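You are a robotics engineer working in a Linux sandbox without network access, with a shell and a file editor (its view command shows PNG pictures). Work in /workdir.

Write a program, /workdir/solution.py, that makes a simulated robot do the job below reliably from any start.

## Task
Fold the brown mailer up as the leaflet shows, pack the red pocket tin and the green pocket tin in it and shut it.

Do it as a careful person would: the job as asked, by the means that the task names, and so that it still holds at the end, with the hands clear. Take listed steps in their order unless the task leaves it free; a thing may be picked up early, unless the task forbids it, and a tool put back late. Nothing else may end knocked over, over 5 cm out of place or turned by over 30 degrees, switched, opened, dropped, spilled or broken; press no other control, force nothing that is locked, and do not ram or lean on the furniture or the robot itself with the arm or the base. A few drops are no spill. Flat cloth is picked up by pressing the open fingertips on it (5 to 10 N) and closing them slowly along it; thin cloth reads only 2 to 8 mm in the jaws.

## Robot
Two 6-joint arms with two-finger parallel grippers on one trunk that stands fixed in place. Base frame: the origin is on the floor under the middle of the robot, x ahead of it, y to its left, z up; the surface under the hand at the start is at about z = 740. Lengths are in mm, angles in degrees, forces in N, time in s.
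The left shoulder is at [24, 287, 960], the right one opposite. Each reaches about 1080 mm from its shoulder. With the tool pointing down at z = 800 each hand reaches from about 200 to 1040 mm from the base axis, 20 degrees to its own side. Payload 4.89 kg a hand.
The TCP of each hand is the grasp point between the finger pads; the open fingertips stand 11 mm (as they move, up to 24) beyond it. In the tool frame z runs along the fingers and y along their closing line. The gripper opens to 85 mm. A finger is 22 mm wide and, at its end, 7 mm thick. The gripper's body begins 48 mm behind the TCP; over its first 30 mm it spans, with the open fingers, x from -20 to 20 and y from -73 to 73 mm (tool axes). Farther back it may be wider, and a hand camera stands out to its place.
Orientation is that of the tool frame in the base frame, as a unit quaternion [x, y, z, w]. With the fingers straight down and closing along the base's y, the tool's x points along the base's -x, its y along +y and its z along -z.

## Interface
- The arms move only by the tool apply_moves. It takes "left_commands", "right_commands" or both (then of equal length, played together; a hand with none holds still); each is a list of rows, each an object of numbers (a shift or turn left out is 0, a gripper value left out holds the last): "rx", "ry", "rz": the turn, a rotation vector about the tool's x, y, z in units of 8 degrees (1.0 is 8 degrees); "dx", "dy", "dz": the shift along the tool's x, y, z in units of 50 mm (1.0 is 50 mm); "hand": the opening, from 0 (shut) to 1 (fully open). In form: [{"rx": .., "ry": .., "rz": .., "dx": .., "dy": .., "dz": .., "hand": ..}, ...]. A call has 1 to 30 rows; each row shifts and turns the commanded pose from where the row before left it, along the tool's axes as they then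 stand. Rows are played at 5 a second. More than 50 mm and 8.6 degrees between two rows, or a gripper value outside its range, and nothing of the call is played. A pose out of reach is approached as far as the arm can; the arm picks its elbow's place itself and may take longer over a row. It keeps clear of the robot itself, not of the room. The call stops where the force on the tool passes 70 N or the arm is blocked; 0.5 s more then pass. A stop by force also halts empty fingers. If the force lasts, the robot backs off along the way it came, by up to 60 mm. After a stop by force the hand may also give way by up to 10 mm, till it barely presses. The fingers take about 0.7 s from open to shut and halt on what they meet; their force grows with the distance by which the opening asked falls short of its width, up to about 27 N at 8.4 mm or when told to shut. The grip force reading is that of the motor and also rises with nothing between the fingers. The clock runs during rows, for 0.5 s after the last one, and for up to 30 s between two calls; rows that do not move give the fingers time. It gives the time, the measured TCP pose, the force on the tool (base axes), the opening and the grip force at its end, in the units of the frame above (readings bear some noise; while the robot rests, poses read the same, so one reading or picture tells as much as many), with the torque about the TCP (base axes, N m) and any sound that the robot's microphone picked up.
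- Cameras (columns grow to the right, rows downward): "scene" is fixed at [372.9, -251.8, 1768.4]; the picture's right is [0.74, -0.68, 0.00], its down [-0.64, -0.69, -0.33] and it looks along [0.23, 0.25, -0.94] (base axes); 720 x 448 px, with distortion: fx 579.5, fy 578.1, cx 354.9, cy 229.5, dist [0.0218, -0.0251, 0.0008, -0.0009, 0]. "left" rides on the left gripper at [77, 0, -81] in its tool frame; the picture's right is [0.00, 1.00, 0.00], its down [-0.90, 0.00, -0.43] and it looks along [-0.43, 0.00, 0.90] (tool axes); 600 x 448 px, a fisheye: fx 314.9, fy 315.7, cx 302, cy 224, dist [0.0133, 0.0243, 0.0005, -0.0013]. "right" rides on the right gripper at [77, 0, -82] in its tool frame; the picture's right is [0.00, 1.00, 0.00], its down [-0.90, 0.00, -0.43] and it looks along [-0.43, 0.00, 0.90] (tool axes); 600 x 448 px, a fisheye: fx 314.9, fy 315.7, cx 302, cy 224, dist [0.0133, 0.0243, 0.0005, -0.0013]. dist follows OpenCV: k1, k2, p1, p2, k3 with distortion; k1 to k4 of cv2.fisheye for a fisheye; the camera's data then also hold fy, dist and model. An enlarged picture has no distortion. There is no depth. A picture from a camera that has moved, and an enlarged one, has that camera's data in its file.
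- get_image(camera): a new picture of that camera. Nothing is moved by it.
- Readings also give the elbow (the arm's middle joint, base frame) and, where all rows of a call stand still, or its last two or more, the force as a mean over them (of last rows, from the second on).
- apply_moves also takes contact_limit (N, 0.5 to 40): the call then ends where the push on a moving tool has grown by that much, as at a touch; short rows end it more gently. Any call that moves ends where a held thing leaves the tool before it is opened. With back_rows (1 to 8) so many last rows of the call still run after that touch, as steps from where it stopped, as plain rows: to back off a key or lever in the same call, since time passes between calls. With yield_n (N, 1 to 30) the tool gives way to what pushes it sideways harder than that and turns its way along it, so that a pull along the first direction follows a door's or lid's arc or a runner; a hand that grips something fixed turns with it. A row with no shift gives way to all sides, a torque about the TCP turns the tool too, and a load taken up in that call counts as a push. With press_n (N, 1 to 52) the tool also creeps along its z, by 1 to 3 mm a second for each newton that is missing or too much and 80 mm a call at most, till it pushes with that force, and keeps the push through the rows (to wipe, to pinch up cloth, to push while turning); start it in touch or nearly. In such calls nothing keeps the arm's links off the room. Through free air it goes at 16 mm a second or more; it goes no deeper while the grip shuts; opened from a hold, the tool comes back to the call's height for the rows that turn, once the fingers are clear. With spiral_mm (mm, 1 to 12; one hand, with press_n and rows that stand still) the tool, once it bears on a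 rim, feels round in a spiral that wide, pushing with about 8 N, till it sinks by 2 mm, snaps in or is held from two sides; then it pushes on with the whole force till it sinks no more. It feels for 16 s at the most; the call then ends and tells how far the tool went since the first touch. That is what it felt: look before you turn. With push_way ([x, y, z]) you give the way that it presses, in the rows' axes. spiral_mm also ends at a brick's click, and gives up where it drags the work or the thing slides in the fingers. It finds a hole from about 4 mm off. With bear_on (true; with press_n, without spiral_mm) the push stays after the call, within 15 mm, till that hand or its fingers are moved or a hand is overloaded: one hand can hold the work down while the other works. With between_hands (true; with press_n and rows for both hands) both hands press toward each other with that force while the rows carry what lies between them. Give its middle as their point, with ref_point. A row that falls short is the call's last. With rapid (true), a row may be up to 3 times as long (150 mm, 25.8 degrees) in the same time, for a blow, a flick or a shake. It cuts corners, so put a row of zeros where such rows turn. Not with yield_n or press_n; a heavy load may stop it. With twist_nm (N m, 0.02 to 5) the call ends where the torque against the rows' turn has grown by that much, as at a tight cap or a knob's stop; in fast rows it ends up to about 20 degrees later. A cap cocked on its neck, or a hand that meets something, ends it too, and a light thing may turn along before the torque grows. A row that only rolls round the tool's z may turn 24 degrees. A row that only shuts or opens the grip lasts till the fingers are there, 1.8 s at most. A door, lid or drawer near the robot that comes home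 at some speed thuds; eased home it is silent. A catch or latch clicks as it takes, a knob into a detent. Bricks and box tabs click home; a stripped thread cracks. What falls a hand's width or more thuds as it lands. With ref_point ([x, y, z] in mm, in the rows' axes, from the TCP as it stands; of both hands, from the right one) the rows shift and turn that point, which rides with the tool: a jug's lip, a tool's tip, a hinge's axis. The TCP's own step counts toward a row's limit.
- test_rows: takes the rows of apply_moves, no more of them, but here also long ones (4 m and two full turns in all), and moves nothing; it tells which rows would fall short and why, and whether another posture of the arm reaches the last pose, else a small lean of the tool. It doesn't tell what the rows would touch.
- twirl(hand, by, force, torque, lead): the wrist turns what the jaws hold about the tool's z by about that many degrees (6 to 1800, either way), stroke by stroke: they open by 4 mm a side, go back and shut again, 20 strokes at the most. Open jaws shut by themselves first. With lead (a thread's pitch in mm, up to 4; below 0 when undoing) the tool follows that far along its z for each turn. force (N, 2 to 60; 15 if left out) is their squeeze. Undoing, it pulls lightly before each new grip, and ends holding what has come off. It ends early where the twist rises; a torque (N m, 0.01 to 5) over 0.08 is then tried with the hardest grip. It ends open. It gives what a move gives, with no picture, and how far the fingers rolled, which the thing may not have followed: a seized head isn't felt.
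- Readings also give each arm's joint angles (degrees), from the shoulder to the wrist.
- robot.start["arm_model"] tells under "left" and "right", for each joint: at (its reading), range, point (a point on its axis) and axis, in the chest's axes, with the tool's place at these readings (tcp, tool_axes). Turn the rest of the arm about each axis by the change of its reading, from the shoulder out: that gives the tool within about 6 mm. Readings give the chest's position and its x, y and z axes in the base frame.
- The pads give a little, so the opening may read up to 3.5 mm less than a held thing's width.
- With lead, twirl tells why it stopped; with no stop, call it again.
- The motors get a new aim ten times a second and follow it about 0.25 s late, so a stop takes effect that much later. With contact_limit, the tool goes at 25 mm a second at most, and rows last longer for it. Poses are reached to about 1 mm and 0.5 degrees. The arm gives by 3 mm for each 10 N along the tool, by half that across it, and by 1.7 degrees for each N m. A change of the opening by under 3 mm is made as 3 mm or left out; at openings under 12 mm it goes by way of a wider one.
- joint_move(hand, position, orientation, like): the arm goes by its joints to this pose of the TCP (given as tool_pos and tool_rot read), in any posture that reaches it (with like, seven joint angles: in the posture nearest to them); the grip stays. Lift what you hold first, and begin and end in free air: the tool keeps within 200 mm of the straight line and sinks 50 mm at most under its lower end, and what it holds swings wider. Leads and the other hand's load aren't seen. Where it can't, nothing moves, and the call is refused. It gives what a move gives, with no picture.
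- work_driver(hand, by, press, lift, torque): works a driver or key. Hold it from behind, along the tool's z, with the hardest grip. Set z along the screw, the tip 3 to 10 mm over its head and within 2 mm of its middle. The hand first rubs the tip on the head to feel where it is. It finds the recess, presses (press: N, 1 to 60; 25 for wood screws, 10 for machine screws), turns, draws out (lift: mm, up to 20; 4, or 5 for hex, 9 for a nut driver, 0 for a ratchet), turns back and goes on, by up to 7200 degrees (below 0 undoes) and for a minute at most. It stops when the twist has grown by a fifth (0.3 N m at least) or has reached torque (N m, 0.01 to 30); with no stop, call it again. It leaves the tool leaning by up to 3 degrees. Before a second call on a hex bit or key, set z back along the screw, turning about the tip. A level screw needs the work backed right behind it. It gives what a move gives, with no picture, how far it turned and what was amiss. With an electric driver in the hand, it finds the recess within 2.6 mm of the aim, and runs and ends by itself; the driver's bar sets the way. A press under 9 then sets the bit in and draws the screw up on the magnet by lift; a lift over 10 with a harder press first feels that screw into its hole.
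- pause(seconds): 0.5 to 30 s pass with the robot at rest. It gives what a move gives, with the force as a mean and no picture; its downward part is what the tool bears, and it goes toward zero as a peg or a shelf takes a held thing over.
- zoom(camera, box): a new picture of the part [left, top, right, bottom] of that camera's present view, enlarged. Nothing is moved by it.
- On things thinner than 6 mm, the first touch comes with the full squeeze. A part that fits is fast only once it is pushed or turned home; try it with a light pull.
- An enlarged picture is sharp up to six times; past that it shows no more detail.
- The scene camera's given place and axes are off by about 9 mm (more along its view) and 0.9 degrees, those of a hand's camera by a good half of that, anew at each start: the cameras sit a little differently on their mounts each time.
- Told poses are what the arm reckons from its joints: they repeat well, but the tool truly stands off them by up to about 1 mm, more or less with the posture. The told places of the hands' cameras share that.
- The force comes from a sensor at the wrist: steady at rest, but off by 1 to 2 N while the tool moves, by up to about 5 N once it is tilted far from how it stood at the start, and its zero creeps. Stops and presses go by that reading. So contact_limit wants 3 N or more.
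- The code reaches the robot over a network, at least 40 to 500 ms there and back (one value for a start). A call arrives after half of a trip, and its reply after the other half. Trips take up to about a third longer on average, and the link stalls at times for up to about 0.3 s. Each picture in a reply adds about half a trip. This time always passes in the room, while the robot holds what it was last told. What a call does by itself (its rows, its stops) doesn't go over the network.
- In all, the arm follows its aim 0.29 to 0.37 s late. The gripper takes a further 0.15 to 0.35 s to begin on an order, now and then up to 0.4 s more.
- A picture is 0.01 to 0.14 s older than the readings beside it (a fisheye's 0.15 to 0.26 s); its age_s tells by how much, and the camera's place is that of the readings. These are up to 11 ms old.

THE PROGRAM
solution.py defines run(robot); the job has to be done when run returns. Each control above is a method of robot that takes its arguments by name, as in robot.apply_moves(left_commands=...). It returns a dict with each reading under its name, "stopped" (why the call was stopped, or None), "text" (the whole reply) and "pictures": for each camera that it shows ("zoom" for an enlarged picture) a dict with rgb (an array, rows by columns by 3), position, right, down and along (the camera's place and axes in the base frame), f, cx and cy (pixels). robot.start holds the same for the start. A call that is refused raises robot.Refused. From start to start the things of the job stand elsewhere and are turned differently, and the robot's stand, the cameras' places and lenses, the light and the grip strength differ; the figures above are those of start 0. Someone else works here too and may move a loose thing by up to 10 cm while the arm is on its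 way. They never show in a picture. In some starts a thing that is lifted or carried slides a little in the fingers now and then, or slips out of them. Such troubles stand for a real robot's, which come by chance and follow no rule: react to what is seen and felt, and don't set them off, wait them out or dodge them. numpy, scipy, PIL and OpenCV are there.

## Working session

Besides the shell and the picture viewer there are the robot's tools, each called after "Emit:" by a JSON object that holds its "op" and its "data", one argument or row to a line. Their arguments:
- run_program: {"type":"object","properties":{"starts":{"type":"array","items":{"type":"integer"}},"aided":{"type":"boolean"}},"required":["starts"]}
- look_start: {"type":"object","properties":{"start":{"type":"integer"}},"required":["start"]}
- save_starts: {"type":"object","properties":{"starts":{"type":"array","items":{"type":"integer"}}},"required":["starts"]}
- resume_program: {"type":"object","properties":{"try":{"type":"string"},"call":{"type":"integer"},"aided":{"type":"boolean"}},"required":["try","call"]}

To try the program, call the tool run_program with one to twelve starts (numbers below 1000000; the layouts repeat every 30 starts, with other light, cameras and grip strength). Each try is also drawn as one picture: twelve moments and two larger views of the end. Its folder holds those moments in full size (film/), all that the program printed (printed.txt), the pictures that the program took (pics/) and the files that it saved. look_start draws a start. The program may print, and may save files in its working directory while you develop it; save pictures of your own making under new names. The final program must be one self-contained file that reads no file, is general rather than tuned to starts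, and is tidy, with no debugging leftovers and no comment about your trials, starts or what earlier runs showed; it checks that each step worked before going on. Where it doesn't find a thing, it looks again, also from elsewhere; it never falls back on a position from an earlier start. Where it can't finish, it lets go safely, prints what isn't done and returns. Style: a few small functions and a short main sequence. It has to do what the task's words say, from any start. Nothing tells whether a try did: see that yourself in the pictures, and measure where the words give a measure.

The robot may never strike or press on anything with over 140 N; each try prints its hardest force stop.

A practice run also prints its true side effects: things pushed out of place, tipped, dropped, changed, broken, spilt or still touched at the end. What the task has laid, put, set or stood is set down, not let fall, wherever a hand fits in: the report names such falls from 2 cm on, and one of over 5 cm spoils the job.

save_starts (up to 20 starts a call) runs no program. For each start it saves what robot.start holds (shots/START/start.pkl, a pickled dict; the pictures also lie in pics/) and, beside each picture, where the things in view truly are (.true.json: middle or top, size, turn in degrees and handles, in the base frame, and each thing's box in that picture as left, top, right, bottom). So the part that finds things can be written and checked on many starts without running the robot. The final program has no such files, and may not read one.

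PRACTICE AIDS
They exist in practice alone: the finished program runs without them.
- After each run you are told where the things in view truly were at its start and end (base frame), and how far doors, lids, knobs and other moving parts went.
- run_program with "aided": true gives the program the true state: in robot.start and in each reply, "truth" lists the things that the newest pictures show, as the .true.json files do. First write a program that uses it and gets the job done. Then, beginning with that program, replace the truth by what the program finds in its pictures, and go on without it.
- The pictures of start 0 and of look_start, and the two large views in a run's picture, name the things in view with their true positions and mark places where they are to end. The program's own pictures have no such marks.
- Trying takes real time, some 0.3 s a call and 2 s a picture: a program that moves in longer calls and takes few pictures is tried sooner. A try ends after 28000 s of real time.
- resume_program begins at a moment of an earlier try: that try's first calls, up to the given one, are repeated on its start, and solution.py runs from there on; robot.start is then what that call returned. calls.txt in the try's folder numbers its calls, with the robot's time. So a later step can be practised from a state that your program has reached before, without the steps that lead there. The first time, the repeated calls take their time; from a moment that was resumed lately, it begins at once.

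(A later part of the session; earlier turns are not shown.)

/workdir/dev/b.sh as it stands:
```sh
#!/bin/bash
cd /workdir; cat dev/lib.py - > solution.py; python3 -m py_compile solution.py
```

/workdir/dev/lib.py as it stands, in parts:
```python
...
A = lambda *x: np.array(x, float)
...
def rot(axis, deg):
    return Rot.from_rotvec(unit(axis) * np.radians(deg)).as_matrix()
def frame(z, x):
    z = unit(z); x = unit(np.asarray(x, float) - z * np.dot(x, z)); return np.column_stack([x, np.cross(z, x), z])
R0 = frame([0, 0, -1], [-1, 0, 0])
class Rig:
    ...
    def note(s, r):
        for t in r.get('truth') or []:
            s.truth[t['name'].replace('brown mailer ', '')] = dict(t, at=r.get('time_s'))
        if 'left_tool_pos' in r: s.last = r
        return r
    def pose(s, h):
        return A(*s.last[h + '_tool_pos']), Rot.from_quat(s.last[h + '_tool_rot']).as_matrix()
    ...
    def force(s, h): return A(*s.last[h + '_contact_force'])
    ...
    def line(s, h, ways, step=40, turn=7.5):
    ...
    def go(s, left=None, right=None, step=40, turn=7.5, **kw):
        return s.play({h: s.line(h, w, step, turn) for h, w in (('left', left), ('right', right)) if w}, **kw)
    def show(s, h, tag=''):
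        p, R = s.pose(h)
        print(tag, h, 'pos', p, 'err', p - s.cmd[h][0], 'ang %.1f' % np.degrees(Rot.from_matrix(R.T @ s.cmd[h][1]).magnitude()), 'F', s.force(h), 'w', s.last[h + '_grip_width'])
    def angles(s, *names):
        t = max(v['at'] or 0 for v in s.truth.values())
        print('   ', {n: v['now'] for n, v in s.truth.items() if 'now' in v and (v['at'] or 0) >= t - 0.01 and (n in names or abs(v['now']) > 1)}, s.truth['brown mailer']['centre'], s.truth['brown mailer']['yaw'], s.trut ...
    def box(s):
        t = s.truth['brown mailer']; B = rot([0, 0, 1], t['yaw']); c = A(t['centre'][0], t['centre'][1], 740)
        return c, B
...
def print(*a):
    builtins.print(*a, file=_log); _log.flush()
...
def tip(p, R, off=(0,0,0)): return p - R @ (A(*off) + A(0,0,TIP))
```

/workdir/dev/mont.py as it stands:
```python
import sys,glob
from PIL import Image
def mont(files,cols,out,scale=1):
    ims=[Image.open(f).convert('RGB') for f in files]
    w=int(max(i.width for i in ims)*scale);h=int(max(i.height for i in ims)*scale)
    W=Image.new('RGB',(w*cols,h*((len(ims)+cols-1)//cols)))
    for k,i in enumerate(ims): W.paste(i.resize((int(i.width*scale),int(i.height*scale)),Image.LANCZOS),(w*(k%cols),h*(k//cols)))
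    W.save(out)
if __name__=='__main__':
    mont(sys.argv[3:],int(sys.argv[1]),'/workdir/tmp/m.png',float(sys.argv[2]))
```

```bash
cd /workdir
cat > tmp/top.py <<'E'
import pickle,numpy as np,cv2
def proj(cam,P):
    d=P-cam['position']; X=np.stack([d@cam['right'],d@cam['down'],d@cam['along']],-1)
    x,y=X[...,0]/X[...,2],X[...,1]/X[...,2]; r2=x*x+y*y; k=cam['dist']
    f=1+k[0]*r2+k[1]*r2*r2
    return cam['cx']+cam['f']*x*f, cam['cy']+cam['fy']*y*f
ims=[]
for s in range(30):
    cam=pickle.load(open(f'shots/{s}/start.pkl','rb'))['pictures']['scene']
    x,y=np.meshgrid(np.arange(1200,350,-4.),np.arange(650,-650,-4.),indexing='ij')
    u,v=proj(cam,np.stack([x,y,x*0+740],-1))
    im=cv2.remap(cam['rgb'],u.astype('f4'),v.astype('f4'),cv2.INTER_LINEAR)
    for X in range(400,1200,100): cv2.line(im,(0,(1200-X)//4),(12,(1200-X)//4),(255,255,0)); cv2.line(im,(158,(1200-X)//4),(166,(1200-X)//4),(255,255,0) if X!=500 else (255,0,0))
    for Y in (420,-420): cv2.circle(im,((650-Y)//4,(1200-60)//4),230,(0,255,255))
    cv2.putText(im,str(s),(15,20),0,.6,(255,255,255),2)
    ims.append(im)
cv2.imwrite('tmp/m.png',np.vstack([np.hstack(ims[i*6:i*6+6]) for i in range(5)])[...,::-1])
E
python3 tmp/top.py
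```

```text
(no output)
```

View /workdir/tmp/m.png

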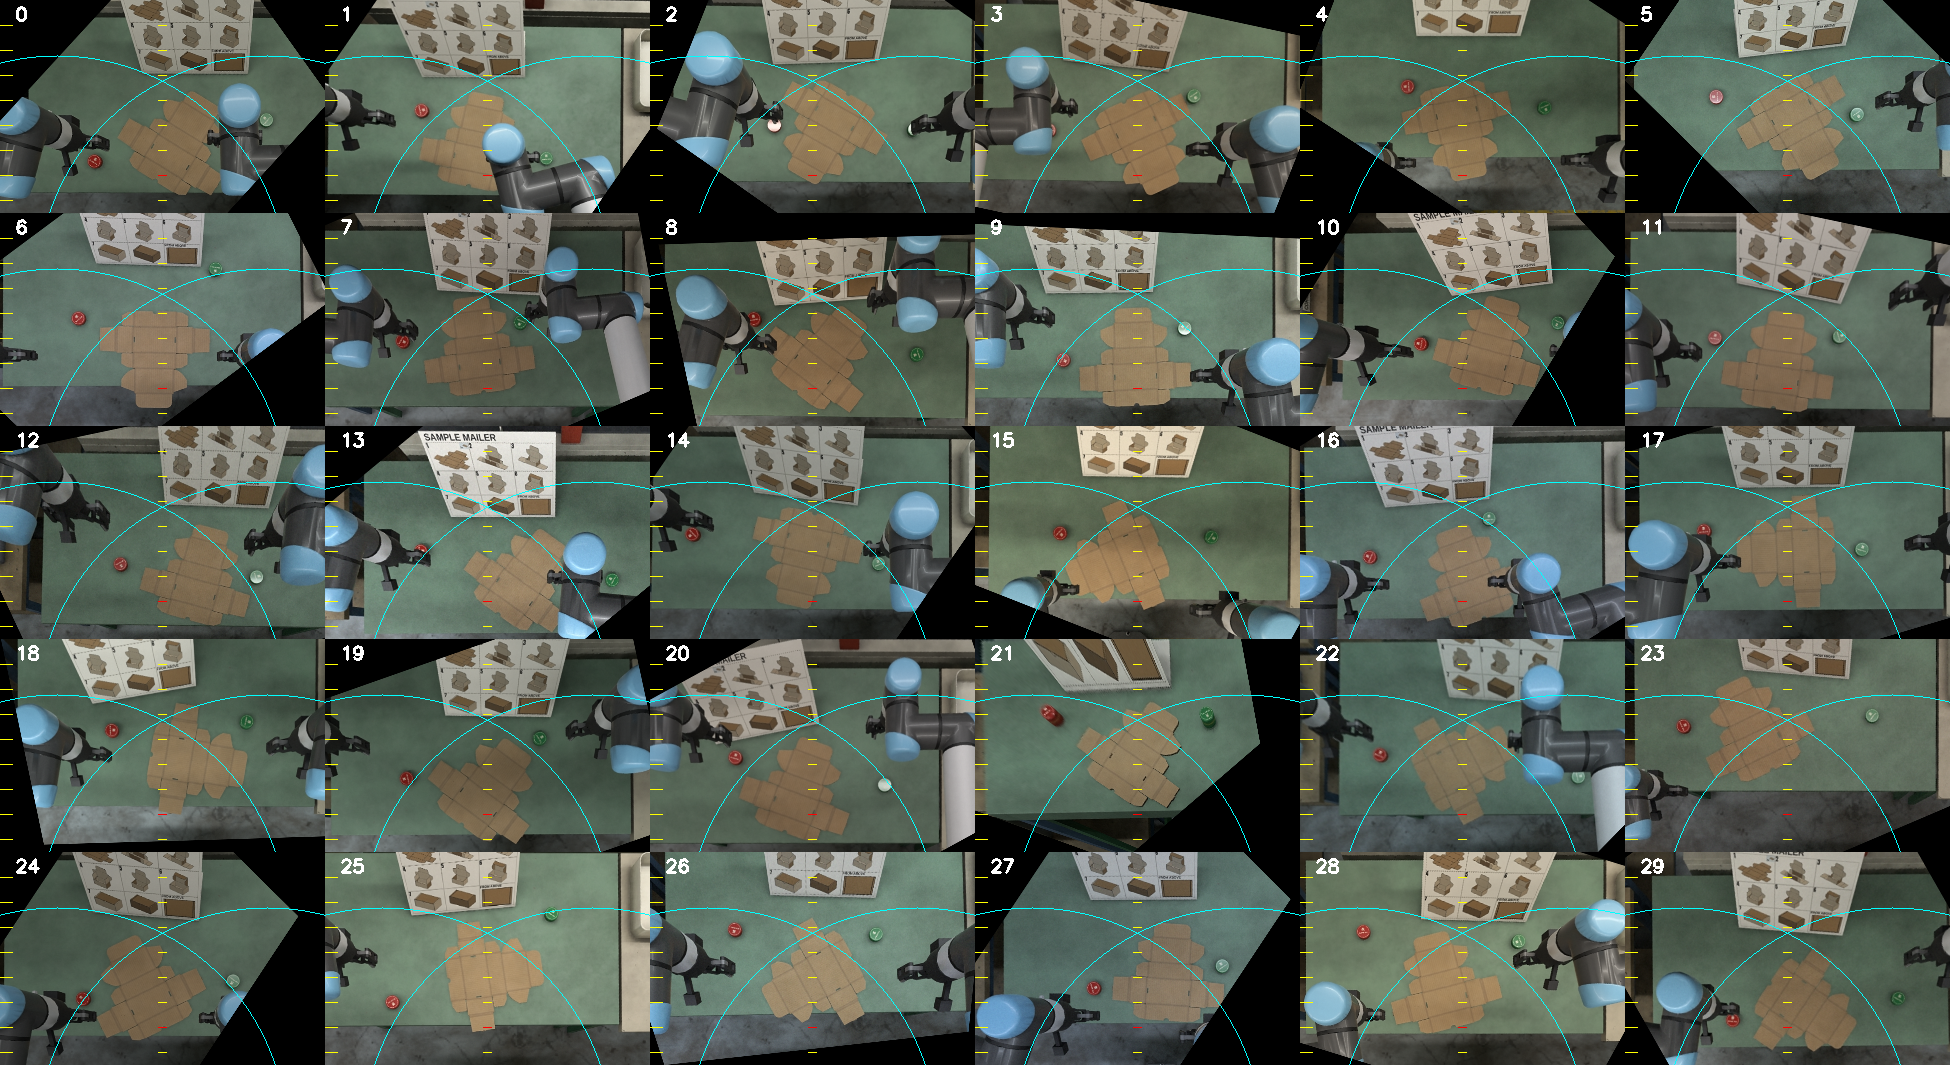

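```bash
cd /workdir; cat > tmp/outl.py <<'E'
import json,numpy as np,cv2
from scipy.optimize import least_squares
from scipy.spatial.transform import Rotation as Rot
D='runs/003_start2/pics/'
def load(n):
    c=json.load(open(D+n+'.json')); c={k:np.array(v) if isinstance(v,list) else v for k,v in c.items()}; c['rgb']=cv2.imread(D+n+'.png'); return c
cams=[load(f'0{i}_zoom') for i in (10,11,12,13)]
def proj(cam,P,x):
    R=Rot.from_rotvec(x[3:6]).as_matrix()
    d=(P-cam['position']-x[:3])@R; X=np.stack([d@cam['right'],d@cam['down'],d@cam['along']],-1)
    return cam['cx']+cam['f']*X[...,0]/X[...,2], cam['cy']+cam['f']*X[...,1]/X[...,2]
a=np.radians(61); B=np.array([[np.cos(a),-np.sin(a),0],[np.sin(a),np.cos(a),0],[0,0,1]]); c=np.array([725,-104,742.8])
W=lambda u,v: np.stack([u,v,u*0],-1)@B.T+c
# rough landmarks in zoom 10
L=np.array([[219.5,-47.5,132,111],[219.5,47.5,132,199],[-219.5,-47.5,567,73],[-219.5,47.5,579,159],[77,214,286,362],[-77,214,451,346]])
r=least_squares(lambda x:np.r_[(np.stack(proj(cams[0],W(L[:,0],L[:,1]),x),1)-L[:,2:]).ravel(),x[:3]/9,x[3:]/.015],np.zeros(6)); print(r.x,r.fun.round(1))
S=4
u,v=np.meshgrid(np.arange(-235,235,1/S),np.arange(280,-125,-1/S))
out=np.zeros(u.shape+(3,),'u1')
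for cam in cams:
    x,y=proj(cam,W(u,v),r.x); im=cv2.remap(cam['rgb'],x.astype('f4'),y.astype('f4'),cv2.INTER_CUBIC)
    ok=(x>2)&(x<717)&(y>2)&(y<447); out[ok]=im[ok]
m=(out[...,2].astype(int)-out[...,1]>4).astype('u1')
m=cv2.morphologyEx(m,cv2.MORPH_OPEN,np.ones((3,3)))
cs,_=cv2.findContours(m,cv2.RETR_LIST,cv2.CHAIN_APPROX_NONE)
for cc in sorted(cs,key=cv2.contourArea)[::-1][:3]:
    p=cv2.approxPolyDP(cc,2.5,True)[:,0]; print([(round(float(x/S-235),1),round(float(280-y/S),1)) for x,y in p])
for X in range(-220,221,20): cv2.line(out,((X+235)*S,0),((X+235)*S,15),(0,255,255))
cv2.imwrite('tmp/flat.png',out); cv2.imwrite('tmp/m.png',out[:,235*S-80:])
E
python3 tmp/outl.py
```

```text
[-2.71311337e+00 -2.19228024e+00  7.56746877e+00 -1.74019348e-02
  1.69646814e-03  6.19897016e-03] [ 0.3 -1.3 -0.4  2.6  0.4 -1.2  0.3  1.8 -0.5 -0.8 -0.  -1.2 -0.3 -0.2
  0.8 -1.2  0.1  0.4]
[(-219.0, 44.8), (-219.0, 10.0), (-221.8, 7.5), (-222.0, -8.0), (-219.0, -11.5), (-218.8, -46.5), (-153.2, -49.5), (-151.2, -53.8), (-133.2, -53.8), (-126.2, -54.8), (-128.2, -55.5), (-132.0, -60.0), (-132.0, -97.5), (-106.2, -112.2), (-86.0, -113.8), (-84.8, -115.5), (-11.0, -115.5), (-8.2, -109.2), (-4.8, -106.0), (-0.2, -104.8), (6.8, -106.8), (9.8, -109.8), (12.2, -115.8), (85.5, -115.5), (88.0, -113.2), (108.2, -112.0), (133.0, -97.2), (133.0, -60.0), (128.5, -55.0), (128.8, -54.2), (152.0, -53.8), (152.8, -50.5), (154.0, -49.2), (219.2, -46.5), (220.0, -45.5), (219.8, -11.5), (222.8, -8.0), (222.8, 7.0), (219.8, 10.5), (219.2, 45.5), (153.5, 48.8), (151.8, 53.0), (105.5, 53.2), (94.0, 53.0), (89.5, 51.8), (86.2, 53.0), (87.0, 54.5), (127.2, 54.0), (129.0, 54.5), (132.8, 59.0), (132.2, 96.5), (108.0, 110.8), (86.8, 112.5), (84.0, 115.8), (79.2, 115.5), (78.2, 116.2), (79.0, 117.5), (85.5, 118.2),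 (95.2, 122.0), (103.8, 127.5), (114.5, 137.5), (122.5, 147.0), (131.0, 159.5), (131.0, 188.0), (125.5, 190.8), (78.2, 207.8), (77.2, 214.5), (72.5, 216.0), (72.5, 245.0), (70.8, 257.2), (65.0, 265.2), (57.2, 269.8), (51.0, 271.0), (-51.0, 271.2), (-59.0, 269.5), (-66.5, 264.5), (-71.5, 256.0), (-72.5, 249.5), (-72.5, 216.2), (-78.0, 213.8), (-78.0, 208.2), (-81.5, 206.2), (-130.8, 188.2), (-130.8, 159.0), (-123.0, 147.8), (-114.0, 137.0), (-103.8, 127.5), (-95.0, 121.8), (-85.2, 118.0), (-79.0, 117.5), (-78.2, 116.0), (-84.2, 115.5), (-86.8, 112.5), (-107.8, 110.8), (-132.0, 96.5), (-132.0, 58.2), (-128.5, 54.5), (-126.5, 54.0), (-86.2, 54.2), (-86.5, 52.2), (-89.2, 51.5), (-94.2, 53.0), (-151.8, 52.8), (-153.0, 48.5), (-215.5, 45.8)]
[(187.0, 171.0), (177.5, 166.8), (170.5, 159.2), (167.0, 151.0), (167.0, 139.0), (171.0, 130.2), (180.2, 120.2), (189.8, 115.0), (193.2, 114.5), (195.8, 115.2), (198.2, 113.8), (197.8, 115.2), (196.0, 115.8), (196.0, 118.0), (194.5, 117.8), (194.2, 119.2), (192.2, 120.5), (191.0, 124.0), (196.8, 128.8), (199.2, 128.0), (199.5, 129.0), (196.5, 132.2), (193.2, 134.0), (191.5, 136.8), (189.8, 136.8), (190.2, 138.0), (189.0, 140.0), (188.2, 136.5), (189.5, 135.0), (187.2, 134.2), (189.2, 133.8), (188.8, 132.0), (189.8, 130.5), (189.2, 130.0), (188.0, 131.8), (186.8, 131.5), (187.0, 133.2), (185.5, 135.5), (183.8, 135.8), (184.2, 137.2), (183.2, 139.0), (184.0, 139.2), (185.2, 137.5), (186.5, 137.8), (186.2, 135.5), (187.0, 135.2), (187.2, 142.0), (189.2, 141.2), (191.0, 138.5), (194.8, 139.8), (195.2, 139.0), (192.5, 138.2), (192.5, 137.0), (199.5, 141.0), (201.8, 141.0), (202.0, 139.8), (200.2, 140.2), (197.8, 138.2), (201.8, 138.5), (207.2, 134.5), (209.8, 133.8), (213.0, 130.8), (215.2, 130.5), (215.8, 129.0), (220.5, 128.8), (222.8, 129.8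), (224.8, 136.5), (225.2, 143.2), (224.5, 148.5), (221.5, 156.2), (219.0, 160.0), (209.8, 167.5), (198.2, 171.0)]
[(-83.0, 10.2), (-79.8, 10.2), (-79.0, 9.2), (-79.0, -10.2), (-80.0, -11.2), (-83.0, -11.2), (-84.0, -9.8), (-84.0, 9.2)]
```

View /workdir/tmp/m.png

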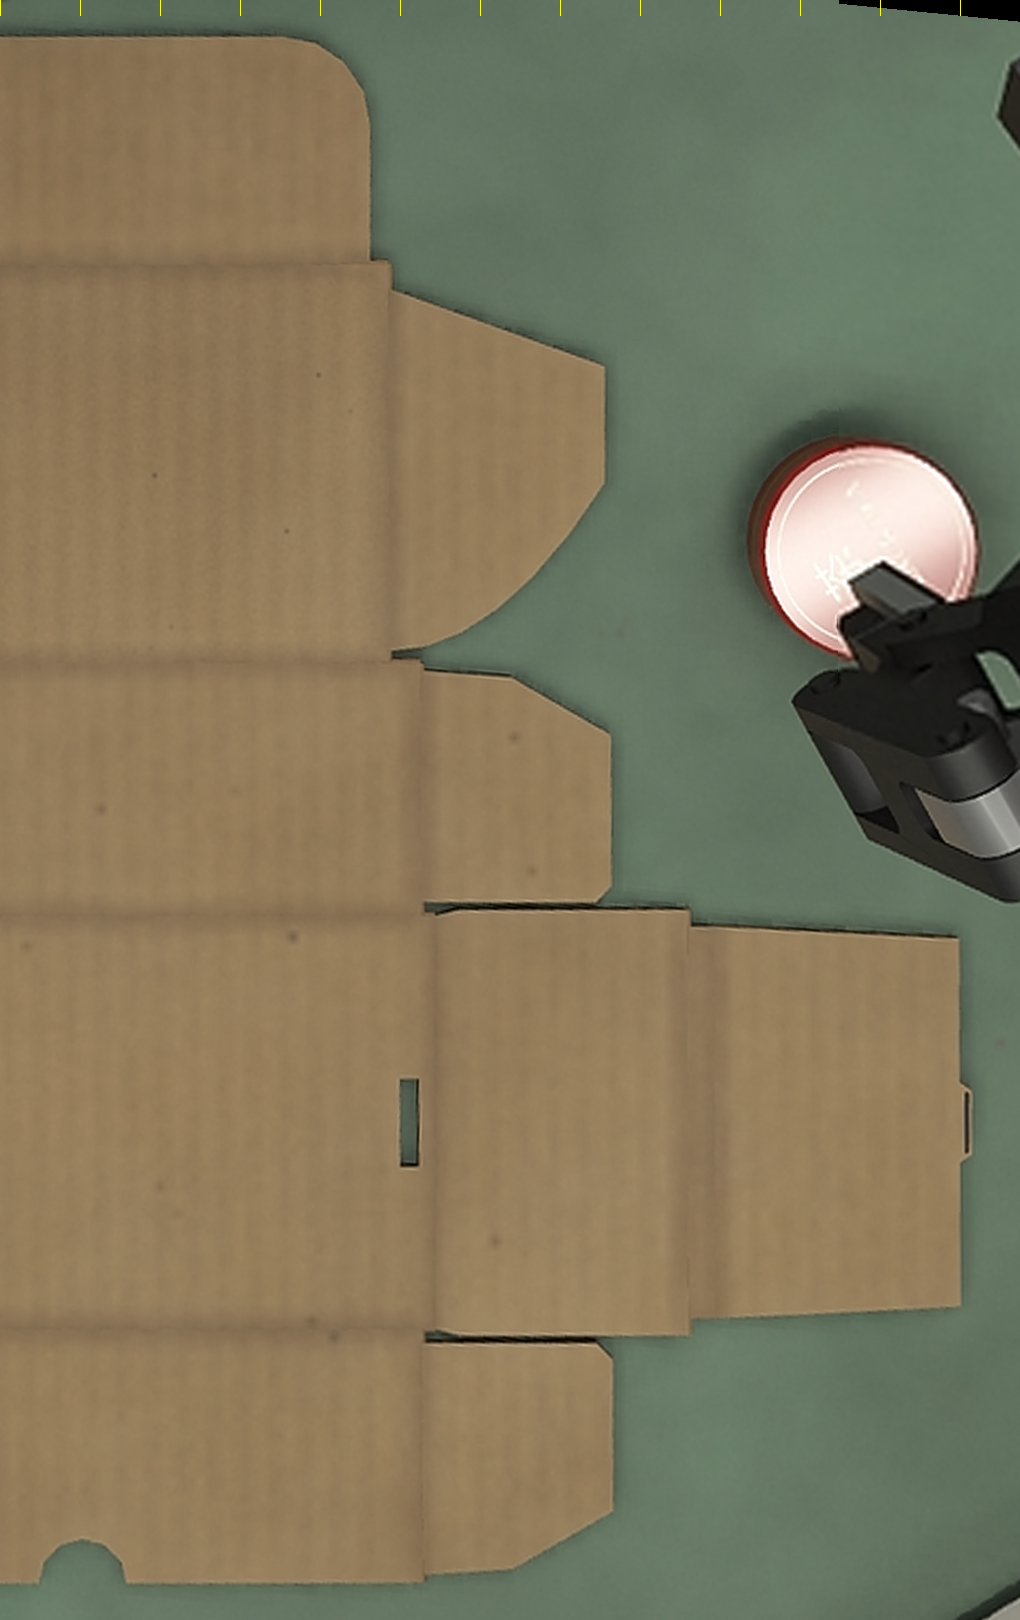

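```bash
cd /workdir
dev/b.sh <<'E'
def run(robot):
    g = Rig(robot)
    M=lambda: g.truth['brown mailer']['centre']+[g.truth['brown mailer']['yaw']]
    def look():
        for c in ('scene','left','right'): g.note(robot.get_image(camera=c))
    def lift(h, o, out, hinge, L, hold, RH, RR, off, op, inter, names, top=32):
        c, B = g.box()
        W = lambda p: c + B @ A(*p)
        RH=B@RH; RR=B@RR; out=B@A(*out); P=W(hinge); Z=A(0,0,1)
        T=lambda r,w: tip(P+out*r+Z*w,RR,off)
        g.go(**{o:[(tip(W(hold)+Z*60,RH),RH,0)], h:[(T(L+12,60),RR,op)]}); g.show(h); g.show(o)
        look()
        g.go(**{o:[(tip(W(hold)+Z*14,RH),)], h:[(T(L+8,8),)]})
        g.go(**{h:[(T(L+8,-5),)]}, step=1, contact_limit=3); z0=(g.pose(h)[0]-T(L+8,0))[2]; print('table',z0)
        g.go(**{o:[(tip(W(hold)-Z*(3 if inter<5 else 7),RH),)], h:[(T(L+6,z0+.3),)]}, step=2); g.show(o,'hold')
        for th in (0,3,6,10,15,20,26,top):
            t=np.radians(th); r=L-inter
            q=T(r*np.cos(t),z0+.3+L*np.sin(t))
            g.go(**{h:[(q,)]}, step=2)
            F=g.force(h); print(' th',th,'N %.1f Fz %.1f'%(F@out,F[2]),[g.truth.get(n,{}).get('now') for n in names],M())
        g.go(**{h:[(q+out*40,)]}, step=5); look(); g.angles(*names)
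        g.go(**{h:[(g.cmd[h][0]+Z*120,)], o:[(g.cmd[o][0]+Z*120,)]})
    n=['outer wall','wall top','inner wall']
    lift('right','left',(1,0,0),(88.3,-25,0),131.1,(50,-25,0),frame([.5,0,-.866],[0,-1,0]),frame([0,0,-1],[1,0,0]),(-11,0,0),0,3.5,['right '+k for k in n])
    g.go(right=[(A(550,-300,950),)])
    lift('left','right',(-1,0,0),(-88.3,-25,0),131.1,(-50,-25,0),frame([-.5,0,-.866],[0,-1,0]),frame([.14,0,-1],[0,-1,0]),(0,15,-1.3),30,3.5,['left '+k for k in n])
    g.go(left=[(A(550,300,950),)],right=[(A(550,-300,950),)])
    lift('right','left',(0,-1,0),(30,-51.5,0),63.3,(30,10,0),frame([0.3,-0.45,-0.85], [-1,0,0]),frame([0,0,-1],[0,-1,0]),(-11,0,0),0,9,['front wall'],40)
E
```

```text
(no output)
```

Emit:
{"op": "run_program", "data": {
  "starts": [7],
  "aided": true
}}

```text
start 7: the program ran to its end; ended at 101 s after 62 calls; force stops 0; side effects: none; picture: runs/013_start7/film.png
truly, at the start (base frame, mm): brown mailer middle [584.0, 15.0, 741.0], turned -82.0 degrees; red pocket tin middle [674.0, 319.0, 749.0], turned 150.0 degrees; brown mailer inside top [588.0, 16.0, 743.0], turned -82.0 degrees; green pocket tin middle [747.0, -148.0, 749.0], turned 67.0 degrees; brown mailer right inner wall middle [610.0, -172.0, 741.0], turned to -0.0 degrees (shut 90.0, open 0.0); brown mailer right wall top middle [605.0, -138.0, 741.0], turned to -0.0 degrees (shut 90.0, open 0.0); brown mailer right outer wall middle [601.0, -104.0, 741.0], turned to -0.0 degrees (shut 90.0, open 0.0); brown mailer right back ear middle [680.0, -80.0, 741.0], turned to 0.0 degrees (shut 90.0, open 0.0); brown mailer right front ear middle [518.0, -102.0, 741.0], turned to -0.0 degrees (shut 90.0, open 0.0); brown mailer left inner wall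 middle [559.0, 202.0, 741.0], turned to -0.0 degrees (shut 90.0, open 0.0); brown mailer left wall top middle [563.0, 169.0, 741.0], turned to -0.0 degrees (shut 90.0, open 0.0); brown mailer right lid wing middle [761.0, -62.0, 741.0], turned to 0.0 degrees (shut 90.0, open 0.0); brown mailer left outer wall middle [568.0, 134.0, 741.0], turned to -0.0 degrees (shut 90.0, open 0.0); brown mailer left back ear middle [650.0, 133.0, 741.0], turned to 0.0 degrees (shut 90.0, open 0.0); brown mailer left front ear middle [489.0, 111.0, 741.0], turned to -0.0 degrees (shut 90.0, open 0.0); brown mailer back wall middle [667.0, 26.0, 741.0], turned to -0.0 degrees (shut 90.0, open 0.0)
truly, at the end (base frame, mm): brown mailer middle [588.0, 16.0, 742.0], turned -82.0 degrees; red pocket tin middle [674.0, 319.0, 749.0], turned 150.0 degrees; brown mailer inside top [592.0, 16.0, 743.0], turned -82.0 degrees; green pocket tin middle [747.0, -148.0, 749.0], turned 67.0 degrees; brown mailer back wall middle [671.0, 27.0, 742.0], turned to 0.0 degrees (shut 90.0, open 0.0); brown mailer right outer wall middle [605.0, -103.0, 742.0], turned to 0.1 degrees (shut 90.0, open 0.0); brown mailer front wall middle [507.0, 4.0, 744.0], turned to 4.4 degrees (shut 90.0, open 0.0); brown mailer right back ear middle [684.0, -79.0, 742.0], turned to 0.0 degrees (shut 90.0, open 0.0); brown mailer right front ear middle [523.0, -102.0, 744.0], turned to 0.0 degrees (shut 90.0, open 0.0); brown mailer right wall top middle [610.0, -138.0, 742.0], turned to -0.2 degrees (shut 90.0, open 0.0); brown mailer left outer wall middle [571.0, 134.0, 742.0], turned to 0.5 degrees (shut 90.0, open 0.0); brown mailer left back ear middle [654.0, 134.0, 742.0], turned to 0.0 degrees (shut 90.0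, open 0.0); brown mailer lid middle [751.0, 39.0, 742.0], turned to -0.0 degrees (shut 90.0, open 0.0); brown mailer left front ear middle [493.0, 111.0, 744.0], turned to 0.0 degrees (shut 90.0, open 0.0); brown mailer right inner wall middle [615.0, -171.0, 742.0], turned to -0.0 degrees (shut 90.0, open 0.0); brown mailer right lid wing middle [765.0, -60.0, 742.0], turned to 0.0 degrees (shut 90.0, open 0.0)
truly, parts that move: brown mailer right inner wall turns from 90 (shut) to 0 (open) degrees: -0 at the start, -0 to 5.8 on the way, -0 at the end; brown mailer right wall top turns from 90 (shut) to 0 (open) degrees: -0 at the start, -0.2 to 6.1 on the way, -0.2 at the end; brown mailer right outer wall turns from 90 (shut) to 0 (open) degrees: -0 at the start, -0 to 3.8 on the way, 0.1 at the end; brown mailer right back ear turns from 90 (shut) to 0 (open) degrees: 0 at the start, 0 to 0 on the way, 0 at the end; brown mailer right front ear turns from 90 (shut) to 0 (open) degrees: -0 at the start, -0 to -0 on the way, 0 at the end; brown mailer left inner wall turns from 90 (shut) to 0 (open) degrees: -0 at the start, -0.7 to 8.8 on the way, -0.7 at the end; brown mailer left wall top turns from 90 (shut) to 0 (open) degrees: -0 at the start, -0.6 to 9.4 on the way, -0.6 at the end; brown mailer right lid wing turns from 90 (shut) to 0 (open) degrees: 0 at the start, 0 to 0 on the way, 0 at the end
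```

```bash
cd /workdir; d=$(ls -d runs/* | tail -1); cat $d/log.txt
```

```text
 right pos [ 592.8 -228.4  824.2] err [-0.2  0.1  0. ] ang 0.2 F [-0.5  0.3  0. ] w 0.0
 left pos [564.3 -25.9 821.1] err [-0.2  0.1  0.1] ang 0.1 F [-0.7  1.3 -0.4] w 0.0
STOP stopped in row 11 (right hand): the force on the tool changed by as much as was asked; the
table -0.20000000000004547
hold left pos [564.3 -25.7 764.1] err [-0.2  0.3  6.1] ang 0.4 F [-3.3  2.  13.1] w 0.0
 th 0 N 6.4 Fz 1.0 [0.0, -0.0, 0.0] [584.0, 15.0, 741.0, -82.0]
 th 3 N 5.1 Fz -0.5 [1.5, 1.5, 1.3] [584.0, 15.0, 741.0, -82.0]
 th 6 N 4.2 Fz -0.1 [2.2, 3.7, 3.5] [584.0, 16.0, 741.0, -82.0]
 th 10 N 4.5 Fz -0.3 [3.8, 6.1, 5.8] [584.0, 16.0, 741.0, -82.0]
 th 15 N 0.1 Fz -0.6 [0.1, -0.2, -0.0] [585.0, 16.0, 741.0, -82.0]
 th 20 N -1.2 Fz -0.2 [0.1, -0.2, -0.0] [585.0, 16.0, 741.0, -82.0]
 th 26 N -1.0 Fz -0.2 [0.1, -0.2, -0.0] [585.0, 15.0, 741.0, -82.0]
 th 32 N -0.7 Fz -0.8 [0.1, -0.2, -0.0] [585.0, 15.0, 741.0, -82.0]
    {'right inner wall': -0.0, 'right wall top': -0.2, 'right outer wall': 0.1} [585.0, 15.0, 741.0] -82.0 0
 left pos [528.8 230.3 825. ] err [-0.9  0.2  0.2] ang 0.2 F [ 0.  -0.1 -0.2] w 30.0
 right pos [555.3  50.  820.3] err [ 0.3 -0.1 -0.7] ang 0.2 F [0.6 1.6 1. ] w 0.0
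STOP stopped in row 10 (left hand): the force on the tool changed by as much as was asked; the 
table 1.2414563331417412
hold right pos [555.3  49.3 764.3] err [ 0.3 -0.8  6.3] ang 0.4 F [-2.9  0.4 18.2] w 0.0
 th 0 N 6.4 Fz -0.1 [0.0, 0.1, 0.1] [585.0, 15.0, 741.0, -82.0]
 th 3 N 6.5 Fz 0.0 [0.4, 2.9, 2.9] [585.0, 15.0, 741.0, -82.0]
 th 6 N 5.2 Fz 0.1 [1.6, 4.7, 4.6] [585.0, 15.0, 741.0, -82.0]
 th 10 N 2.9 Fz 0.1 [4.5, 6.1, 5.7] [585.0, 15.0, 741.0, -82.0]
 th 15 N 2.8 Fz 0.0 [7.5, 8.4, 7.9] [585.0, 15.0, 741.0, -82.0]
 th 20 N 2.4 Fz 0.1 [11.6, 9.4, 8.8] [585.0, 15.0, 741.0, -82.0]
 th 26 N 0.6 Fz -0.1 [0.7, -0.6, -0.7] [585.0, 15.0, 741.0, -82.0]
 th 32 N 0.5 Fz -0.3 [0.7, -0.6, -0.7] [585.0, 15.0, 741.0, -82.0]
    {} [585.0, 15.0, 741.0] -82.0 0
 right pos [453.  -34.4 824.6] err [ 0.3 -0.5  0.4] ang 0.2 F [-0.8  0.7 -0.5] w 0.0
 left pos [607.5  -5.  820.9] err [-1.3 -0.3  0.5] ang 0.2 F [0.6 1.  2. ] w 0.0
STOP stopped in row 11 (right hand): the force on the tool changed by as much as was asked; the
table -0.3000000000000682
hold left pos [608.3  -4.5 765.4] err [-0.5  0.2 12. ] ang 0.6 F [-8.4  2.8 34.3] w 0.0
 th 0 N 11.4 Fz -0.1 [-0.0] [588.0, 16.0, 741.0, -82.0]
 th 3 N 9.3 Fz -0.8 [2.1] [589.0, 16.0, 741.0, -82.0]
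 th 6 N 8.3 Fz -1.4 [5.2] [589.0, 16.0, 741.0, -82.0]
 th 10 N 10.0 Fz -2.1 [9.5] [589.0, 16.0, 741.0, -82.0]
 th 15 N 9.7 Fz -1.8 [14.5] [589.0, 16.0, 741.0, -82.0]
 th 20 N 10.8 Fz -1.2 [19.5] [589.0, 16.0, 741.0, -82.0]
 th 26 N -0.3 Fz -0.2 [4.4] [589.0, 16.0, 741.0, -82.0]
 th 40 N 0.5 Fz -0.4 [4.4] [589.0, 16.0, 741.0, -82.0]
    {} [589.0, 16.0, 741.0] -82.0 0
```

```bash
cd /workdir
dev/b.sh <<'E'
def run(robot):
    g = Rig(robot)
    M=lambda: g.truth['brown mailer']['centre']+[g.truth['brown mailer']['yaw']]
    R=frame([0,0,-1],[-1,0,0])
    g.go(right=[(A(600,-200,950),R,0)], left=[(A(600,130,1000),frame([0,-1,-0.5],[0,0,1]))])
    g.go(left=[(A(600,100,950),frame([0,-1,0],[0,0,1]))]); g.show('left')
    robot.zoom(camera='left',box=[140,0,460,240]); g.show('right')
    g.go(right=[(A(600,-200,950),frame([0,0,-1],[0,-1,0]),0)])
    robot.zoom(camera='left',box=[140,0,460,240]); g.show('right')
    g.go(left=[(A(600,250,1000),R0,0)], right=[(A(600,-250,1000),R0,0)])
    for P,ang,d in (([(-180,0),(180,0)],25,2.5),([(-125,0),(125,0)],-25,2.5),([(-60,180),(60,-80)],-25,2.5),([(-60,180),(60,-80)],25,1.2)):
        c,B=g.box(); p=[c+B@A(*q,0) for q in P]; m=(p[0]+p[1])/2; Z=A(0,0,1)
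        RL=frame([0,-.2,-1],[-1,0,0]); RR=frame([0,.2,-1],[-1,0,0])
        g.go(left=[(tip(p[0]+Z*40,RL),RL),(tip(p[0]+Z*10,RL),)],right=[(tip(p[1]+Z*40,RR),RR),(tip(p[1]+Z*10,RR),)])
        g.go(left=[(tip(p[0]+Z*(3.4-d),RL),)],right=[(tip(p[1]+Z*(3.4-d),RR),)],step=3); print(M(),g.force('left'),g.force('right'))
        W=lambda k,RR:[(tip(m+rot(Z,a)@(p[k]-m)+Z*(3.4-d),RR),rot(Z,a*0)@RR) for a in np.linspace(0,ang,11)]
        g.go(left=W(0,RL),right=W(1,RR)); print(ang,M(),g.force('left'),g.force('right'))
        g.go(left=[(g.cmd['left'][0]+Z*40,)],right=[(g.cmd['right'][0]+Z*40,)])
E
```

```text
(no output)
```

Emit:
{"op": "run_program", "data": {
  "starts": [27],
  "aided": true
}}

```text
start 27: the program ran to its end; ended at 44 s after 22 calls; force stops 0; side effects: none; picture: runs/014_start27/film.png
truly, at the start (base frame, mm): brown mailer middle [645.0, -117.0, 741.0], turned -94.0 degrees; red pocket tin middle [658.0, 174.0, 749.0], turned -164.0 degrees; brown mailer inside top [649.0, -117.0, 743.0], turned -94.0 degrees; green pocket tin middle [745.0, -329.0, 749.0], turned -56.0 degrees; brown mailer left inner wall middle [658.0, 72.0, 741.0], turned to -0.0 degrees (shut 90.0, open 0.0); brown mailer left front ear middle [571.0, -4.0, 741.0], turned to -0.0 degrees (shut 90.0, open 0.0); brown mailer left wall top middle [655.0, 38.0, 741.0], turned to -0.0 degrees (shut 90.0, open 0.0); brown mailer left outer wall middle [653.0, 3.0, 741.0], turned to -0.0 degrees (shut 90.0, open 0.0); brown mailer right front ear middle [556.0, -218.0, 741.0], turned to -0.0 degrees (shut 90.0, open 0.0); brown mailer front wall middle [562.0, -111.0, 741.0], turned to 0.0 degrees (shut 90.0, open 0.0); brown mailer left back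 ear middle [733.0, -15.0, 741.0], turned to 0.0 degrees (shut 90.0, open 0.0); brown mailer right wall top middle [634.0, -271.0, 741.0], turned to -0.0 degrees (shut 90.0, open 0.0); brown mailer right outer wall middle [636.0, -236.0, 741.0], turned to -0.0 degrees (shut 90.0, open 0.0); brown mailer right inner wall middle [631.0, -305.0, 741.0], turned to -0.0 degrees (shut 90.0, open 0.0); brown mailer back wall middle [728.0, -122.0, 741.0], turned to -0.0 degrees (shut 90.0, open 0.0); brown mailer right back ear middle [718.0, -230.0, 741.0], turned to 0.0 degrees (shut 90.0, open 0.0)
truly, at the end (base frame, mm): brown mailer middle [644.0, -110.0, 742.0], turned -105.0 degrees; red pocket tin middle [658.0, 174.0, 749.0], turned -164.0 degrees; brown mailer inside top [647.0, -111.0, 743.0], turned -105.0 degrees; green pocket tin middle [756.0, -329.0, 749.0], turned -62.0 degrees; brown mailer left lid wing middle [829.0, -57.0, 741.0], turned to -0.0 degrees (shut 90.0, open 0.0); brown mailer right front ear middle [537.0, -192.0, 742.0], turned to 0.0 degrees (shut 90.0, open 0.0); brown mailer right outer wall middle [612.0, -226.0, 742.0], turned to 0.0 degrees (shut 90.0, open 0.0); brown mailer right wall top middle [603.0, -259.0, 742.0], turned to 0.0 degrees (shut 90.0, open 0.0); brown mailer left back ear middle [751.0, -28.0, 742.0], turned to 0.0 degrees (shut 90.0, open 0.0); brown mailer right inner wall middle [594.0, -292.0, 742.0], turned to 0.0 degrees (shut 90.0, open 0.0); brown mailer lid middle [802.0, -154.0, 741.0], turned to 0.0 degrees (shut 90.0, open 0.0); brown mailer front wall middle [564.0, -88.0, 742.0], turned to -0.0 degrees (shut 90.0, open 0.0); brown mailer right back ear middle [694.0, -235.0, 742.0], turned to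 0.0 degrees (shut 90.0, open 0.0); brown mailer back wall middle [724.0, -132.0, 742.0], turned to -0.0 degrees (shut 90.0, open 0.0); brown mailer tuck flap middle [877.0, -174.0, 742.0], turned to 0.0 degrees (shut 90.0, open 0.0); brown mailer left outer wall middle [675.0, 6.0, 742.0], turned to -0.0 degrees (shut 90.0, open 0.0)
truly, parts that move: brown mailer left inner wall turns from 90 (shut) to 0 (open) degrees: -0 at the start, -0 to -0 on the way, 0 at the end; brown mailer left front ear turns from 90 (shut) to 0 (open) degrees: -0 at the start, -0 to -0 on the way, 0 at the end; brown mailer left wall top turns from 90 (shut) to 0 (open) degrees: -0 at the start, -0 to -0 on the way, 0 at the end; brown mailer left outer wall turns from 90 (shut) to 0 (open) degrees: -0 at the start, -0 to -0 on the way, -0 at the end; brown mailer right front ear turns from 90 (shut) to 0 (open) degrees: -0 at the start, -0 to -0 on the way, 0 at the end; brown mailer front wall turns from 90 (shut) to 0 (open) degrees: 0 at the start, 0 to 0 on the way, -0 at the end; brown mailer left back ear turns from 90 (shut) to 0 (open) degrees: 0 at the start, 0 to 0 on the way, 0 at the end; brown mailer right wall top turns from 90 (shut) to 0 (open) degrees: -0 at the start, -0 to -0 on the way, 0 at the end
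```

```bash
cd /workdir; d=$(ls -d runs/* | tail -1); cat $d/log.txt; python3 dev/mont.py 2 1.3 $d/pics/*zoom.png; cat $d/pics/*1_zoom.json
```

```text
 left pos [600.7  99.9 950.1] err [ 0.7 -0.1  0.1] ang 0.3 F [ 3.5 -1.6  1.2] w 85.3
 right pos [ 600.3 -199.5  950.1] err [0.3 0.5 0.1] ang 0.3 F [-0.4 -0.4  0.6] w 0.0
 right pos [ 600.1 -199.5  950.2] err [0.1 0.5 0.2] ang 0.3 F [-0.1 -0.1  0.7] w 0.0
[645.0, -117.0, 741.0, -94.0] [-0.5  0.4  4.3] [0.  0.3 5.4]
25 [642.0, -117.0, 742.0, -78.0] [2.9 1.  4.9] [-2.8 -0.6  7.1]
[642.0, -117.0, 741.0, -78.0] [-0.2  0.5  5.2] [-0.4  0.1  5. ]
-25 [642.0, -119.0, 741.0, -94.0] [-2.3  0.6  5.2] [ 2.5 -0.8  5. ]
[642.0, -119.0, 742.0, -94.0] [ 0.6 -0.1  2.2] [-1.1  0.2  5. ]
-25 [646.0, -114.0, 742.0, -107.0] [0.7 1.8 2.6] [ 0.1 -1.5  3.9]
[646.0, -114.0, 742.0, -107.0] [0.6 0.5 0.9] [0.7 0.  1.5]
25 [644.0, -110.0, 742.0, -105.0] [0.8 0.1 0.5] [-0.2  0.7  0.7]cat: 'runs/014_start27/pics/*1_zoom.json': No such file or directory
```

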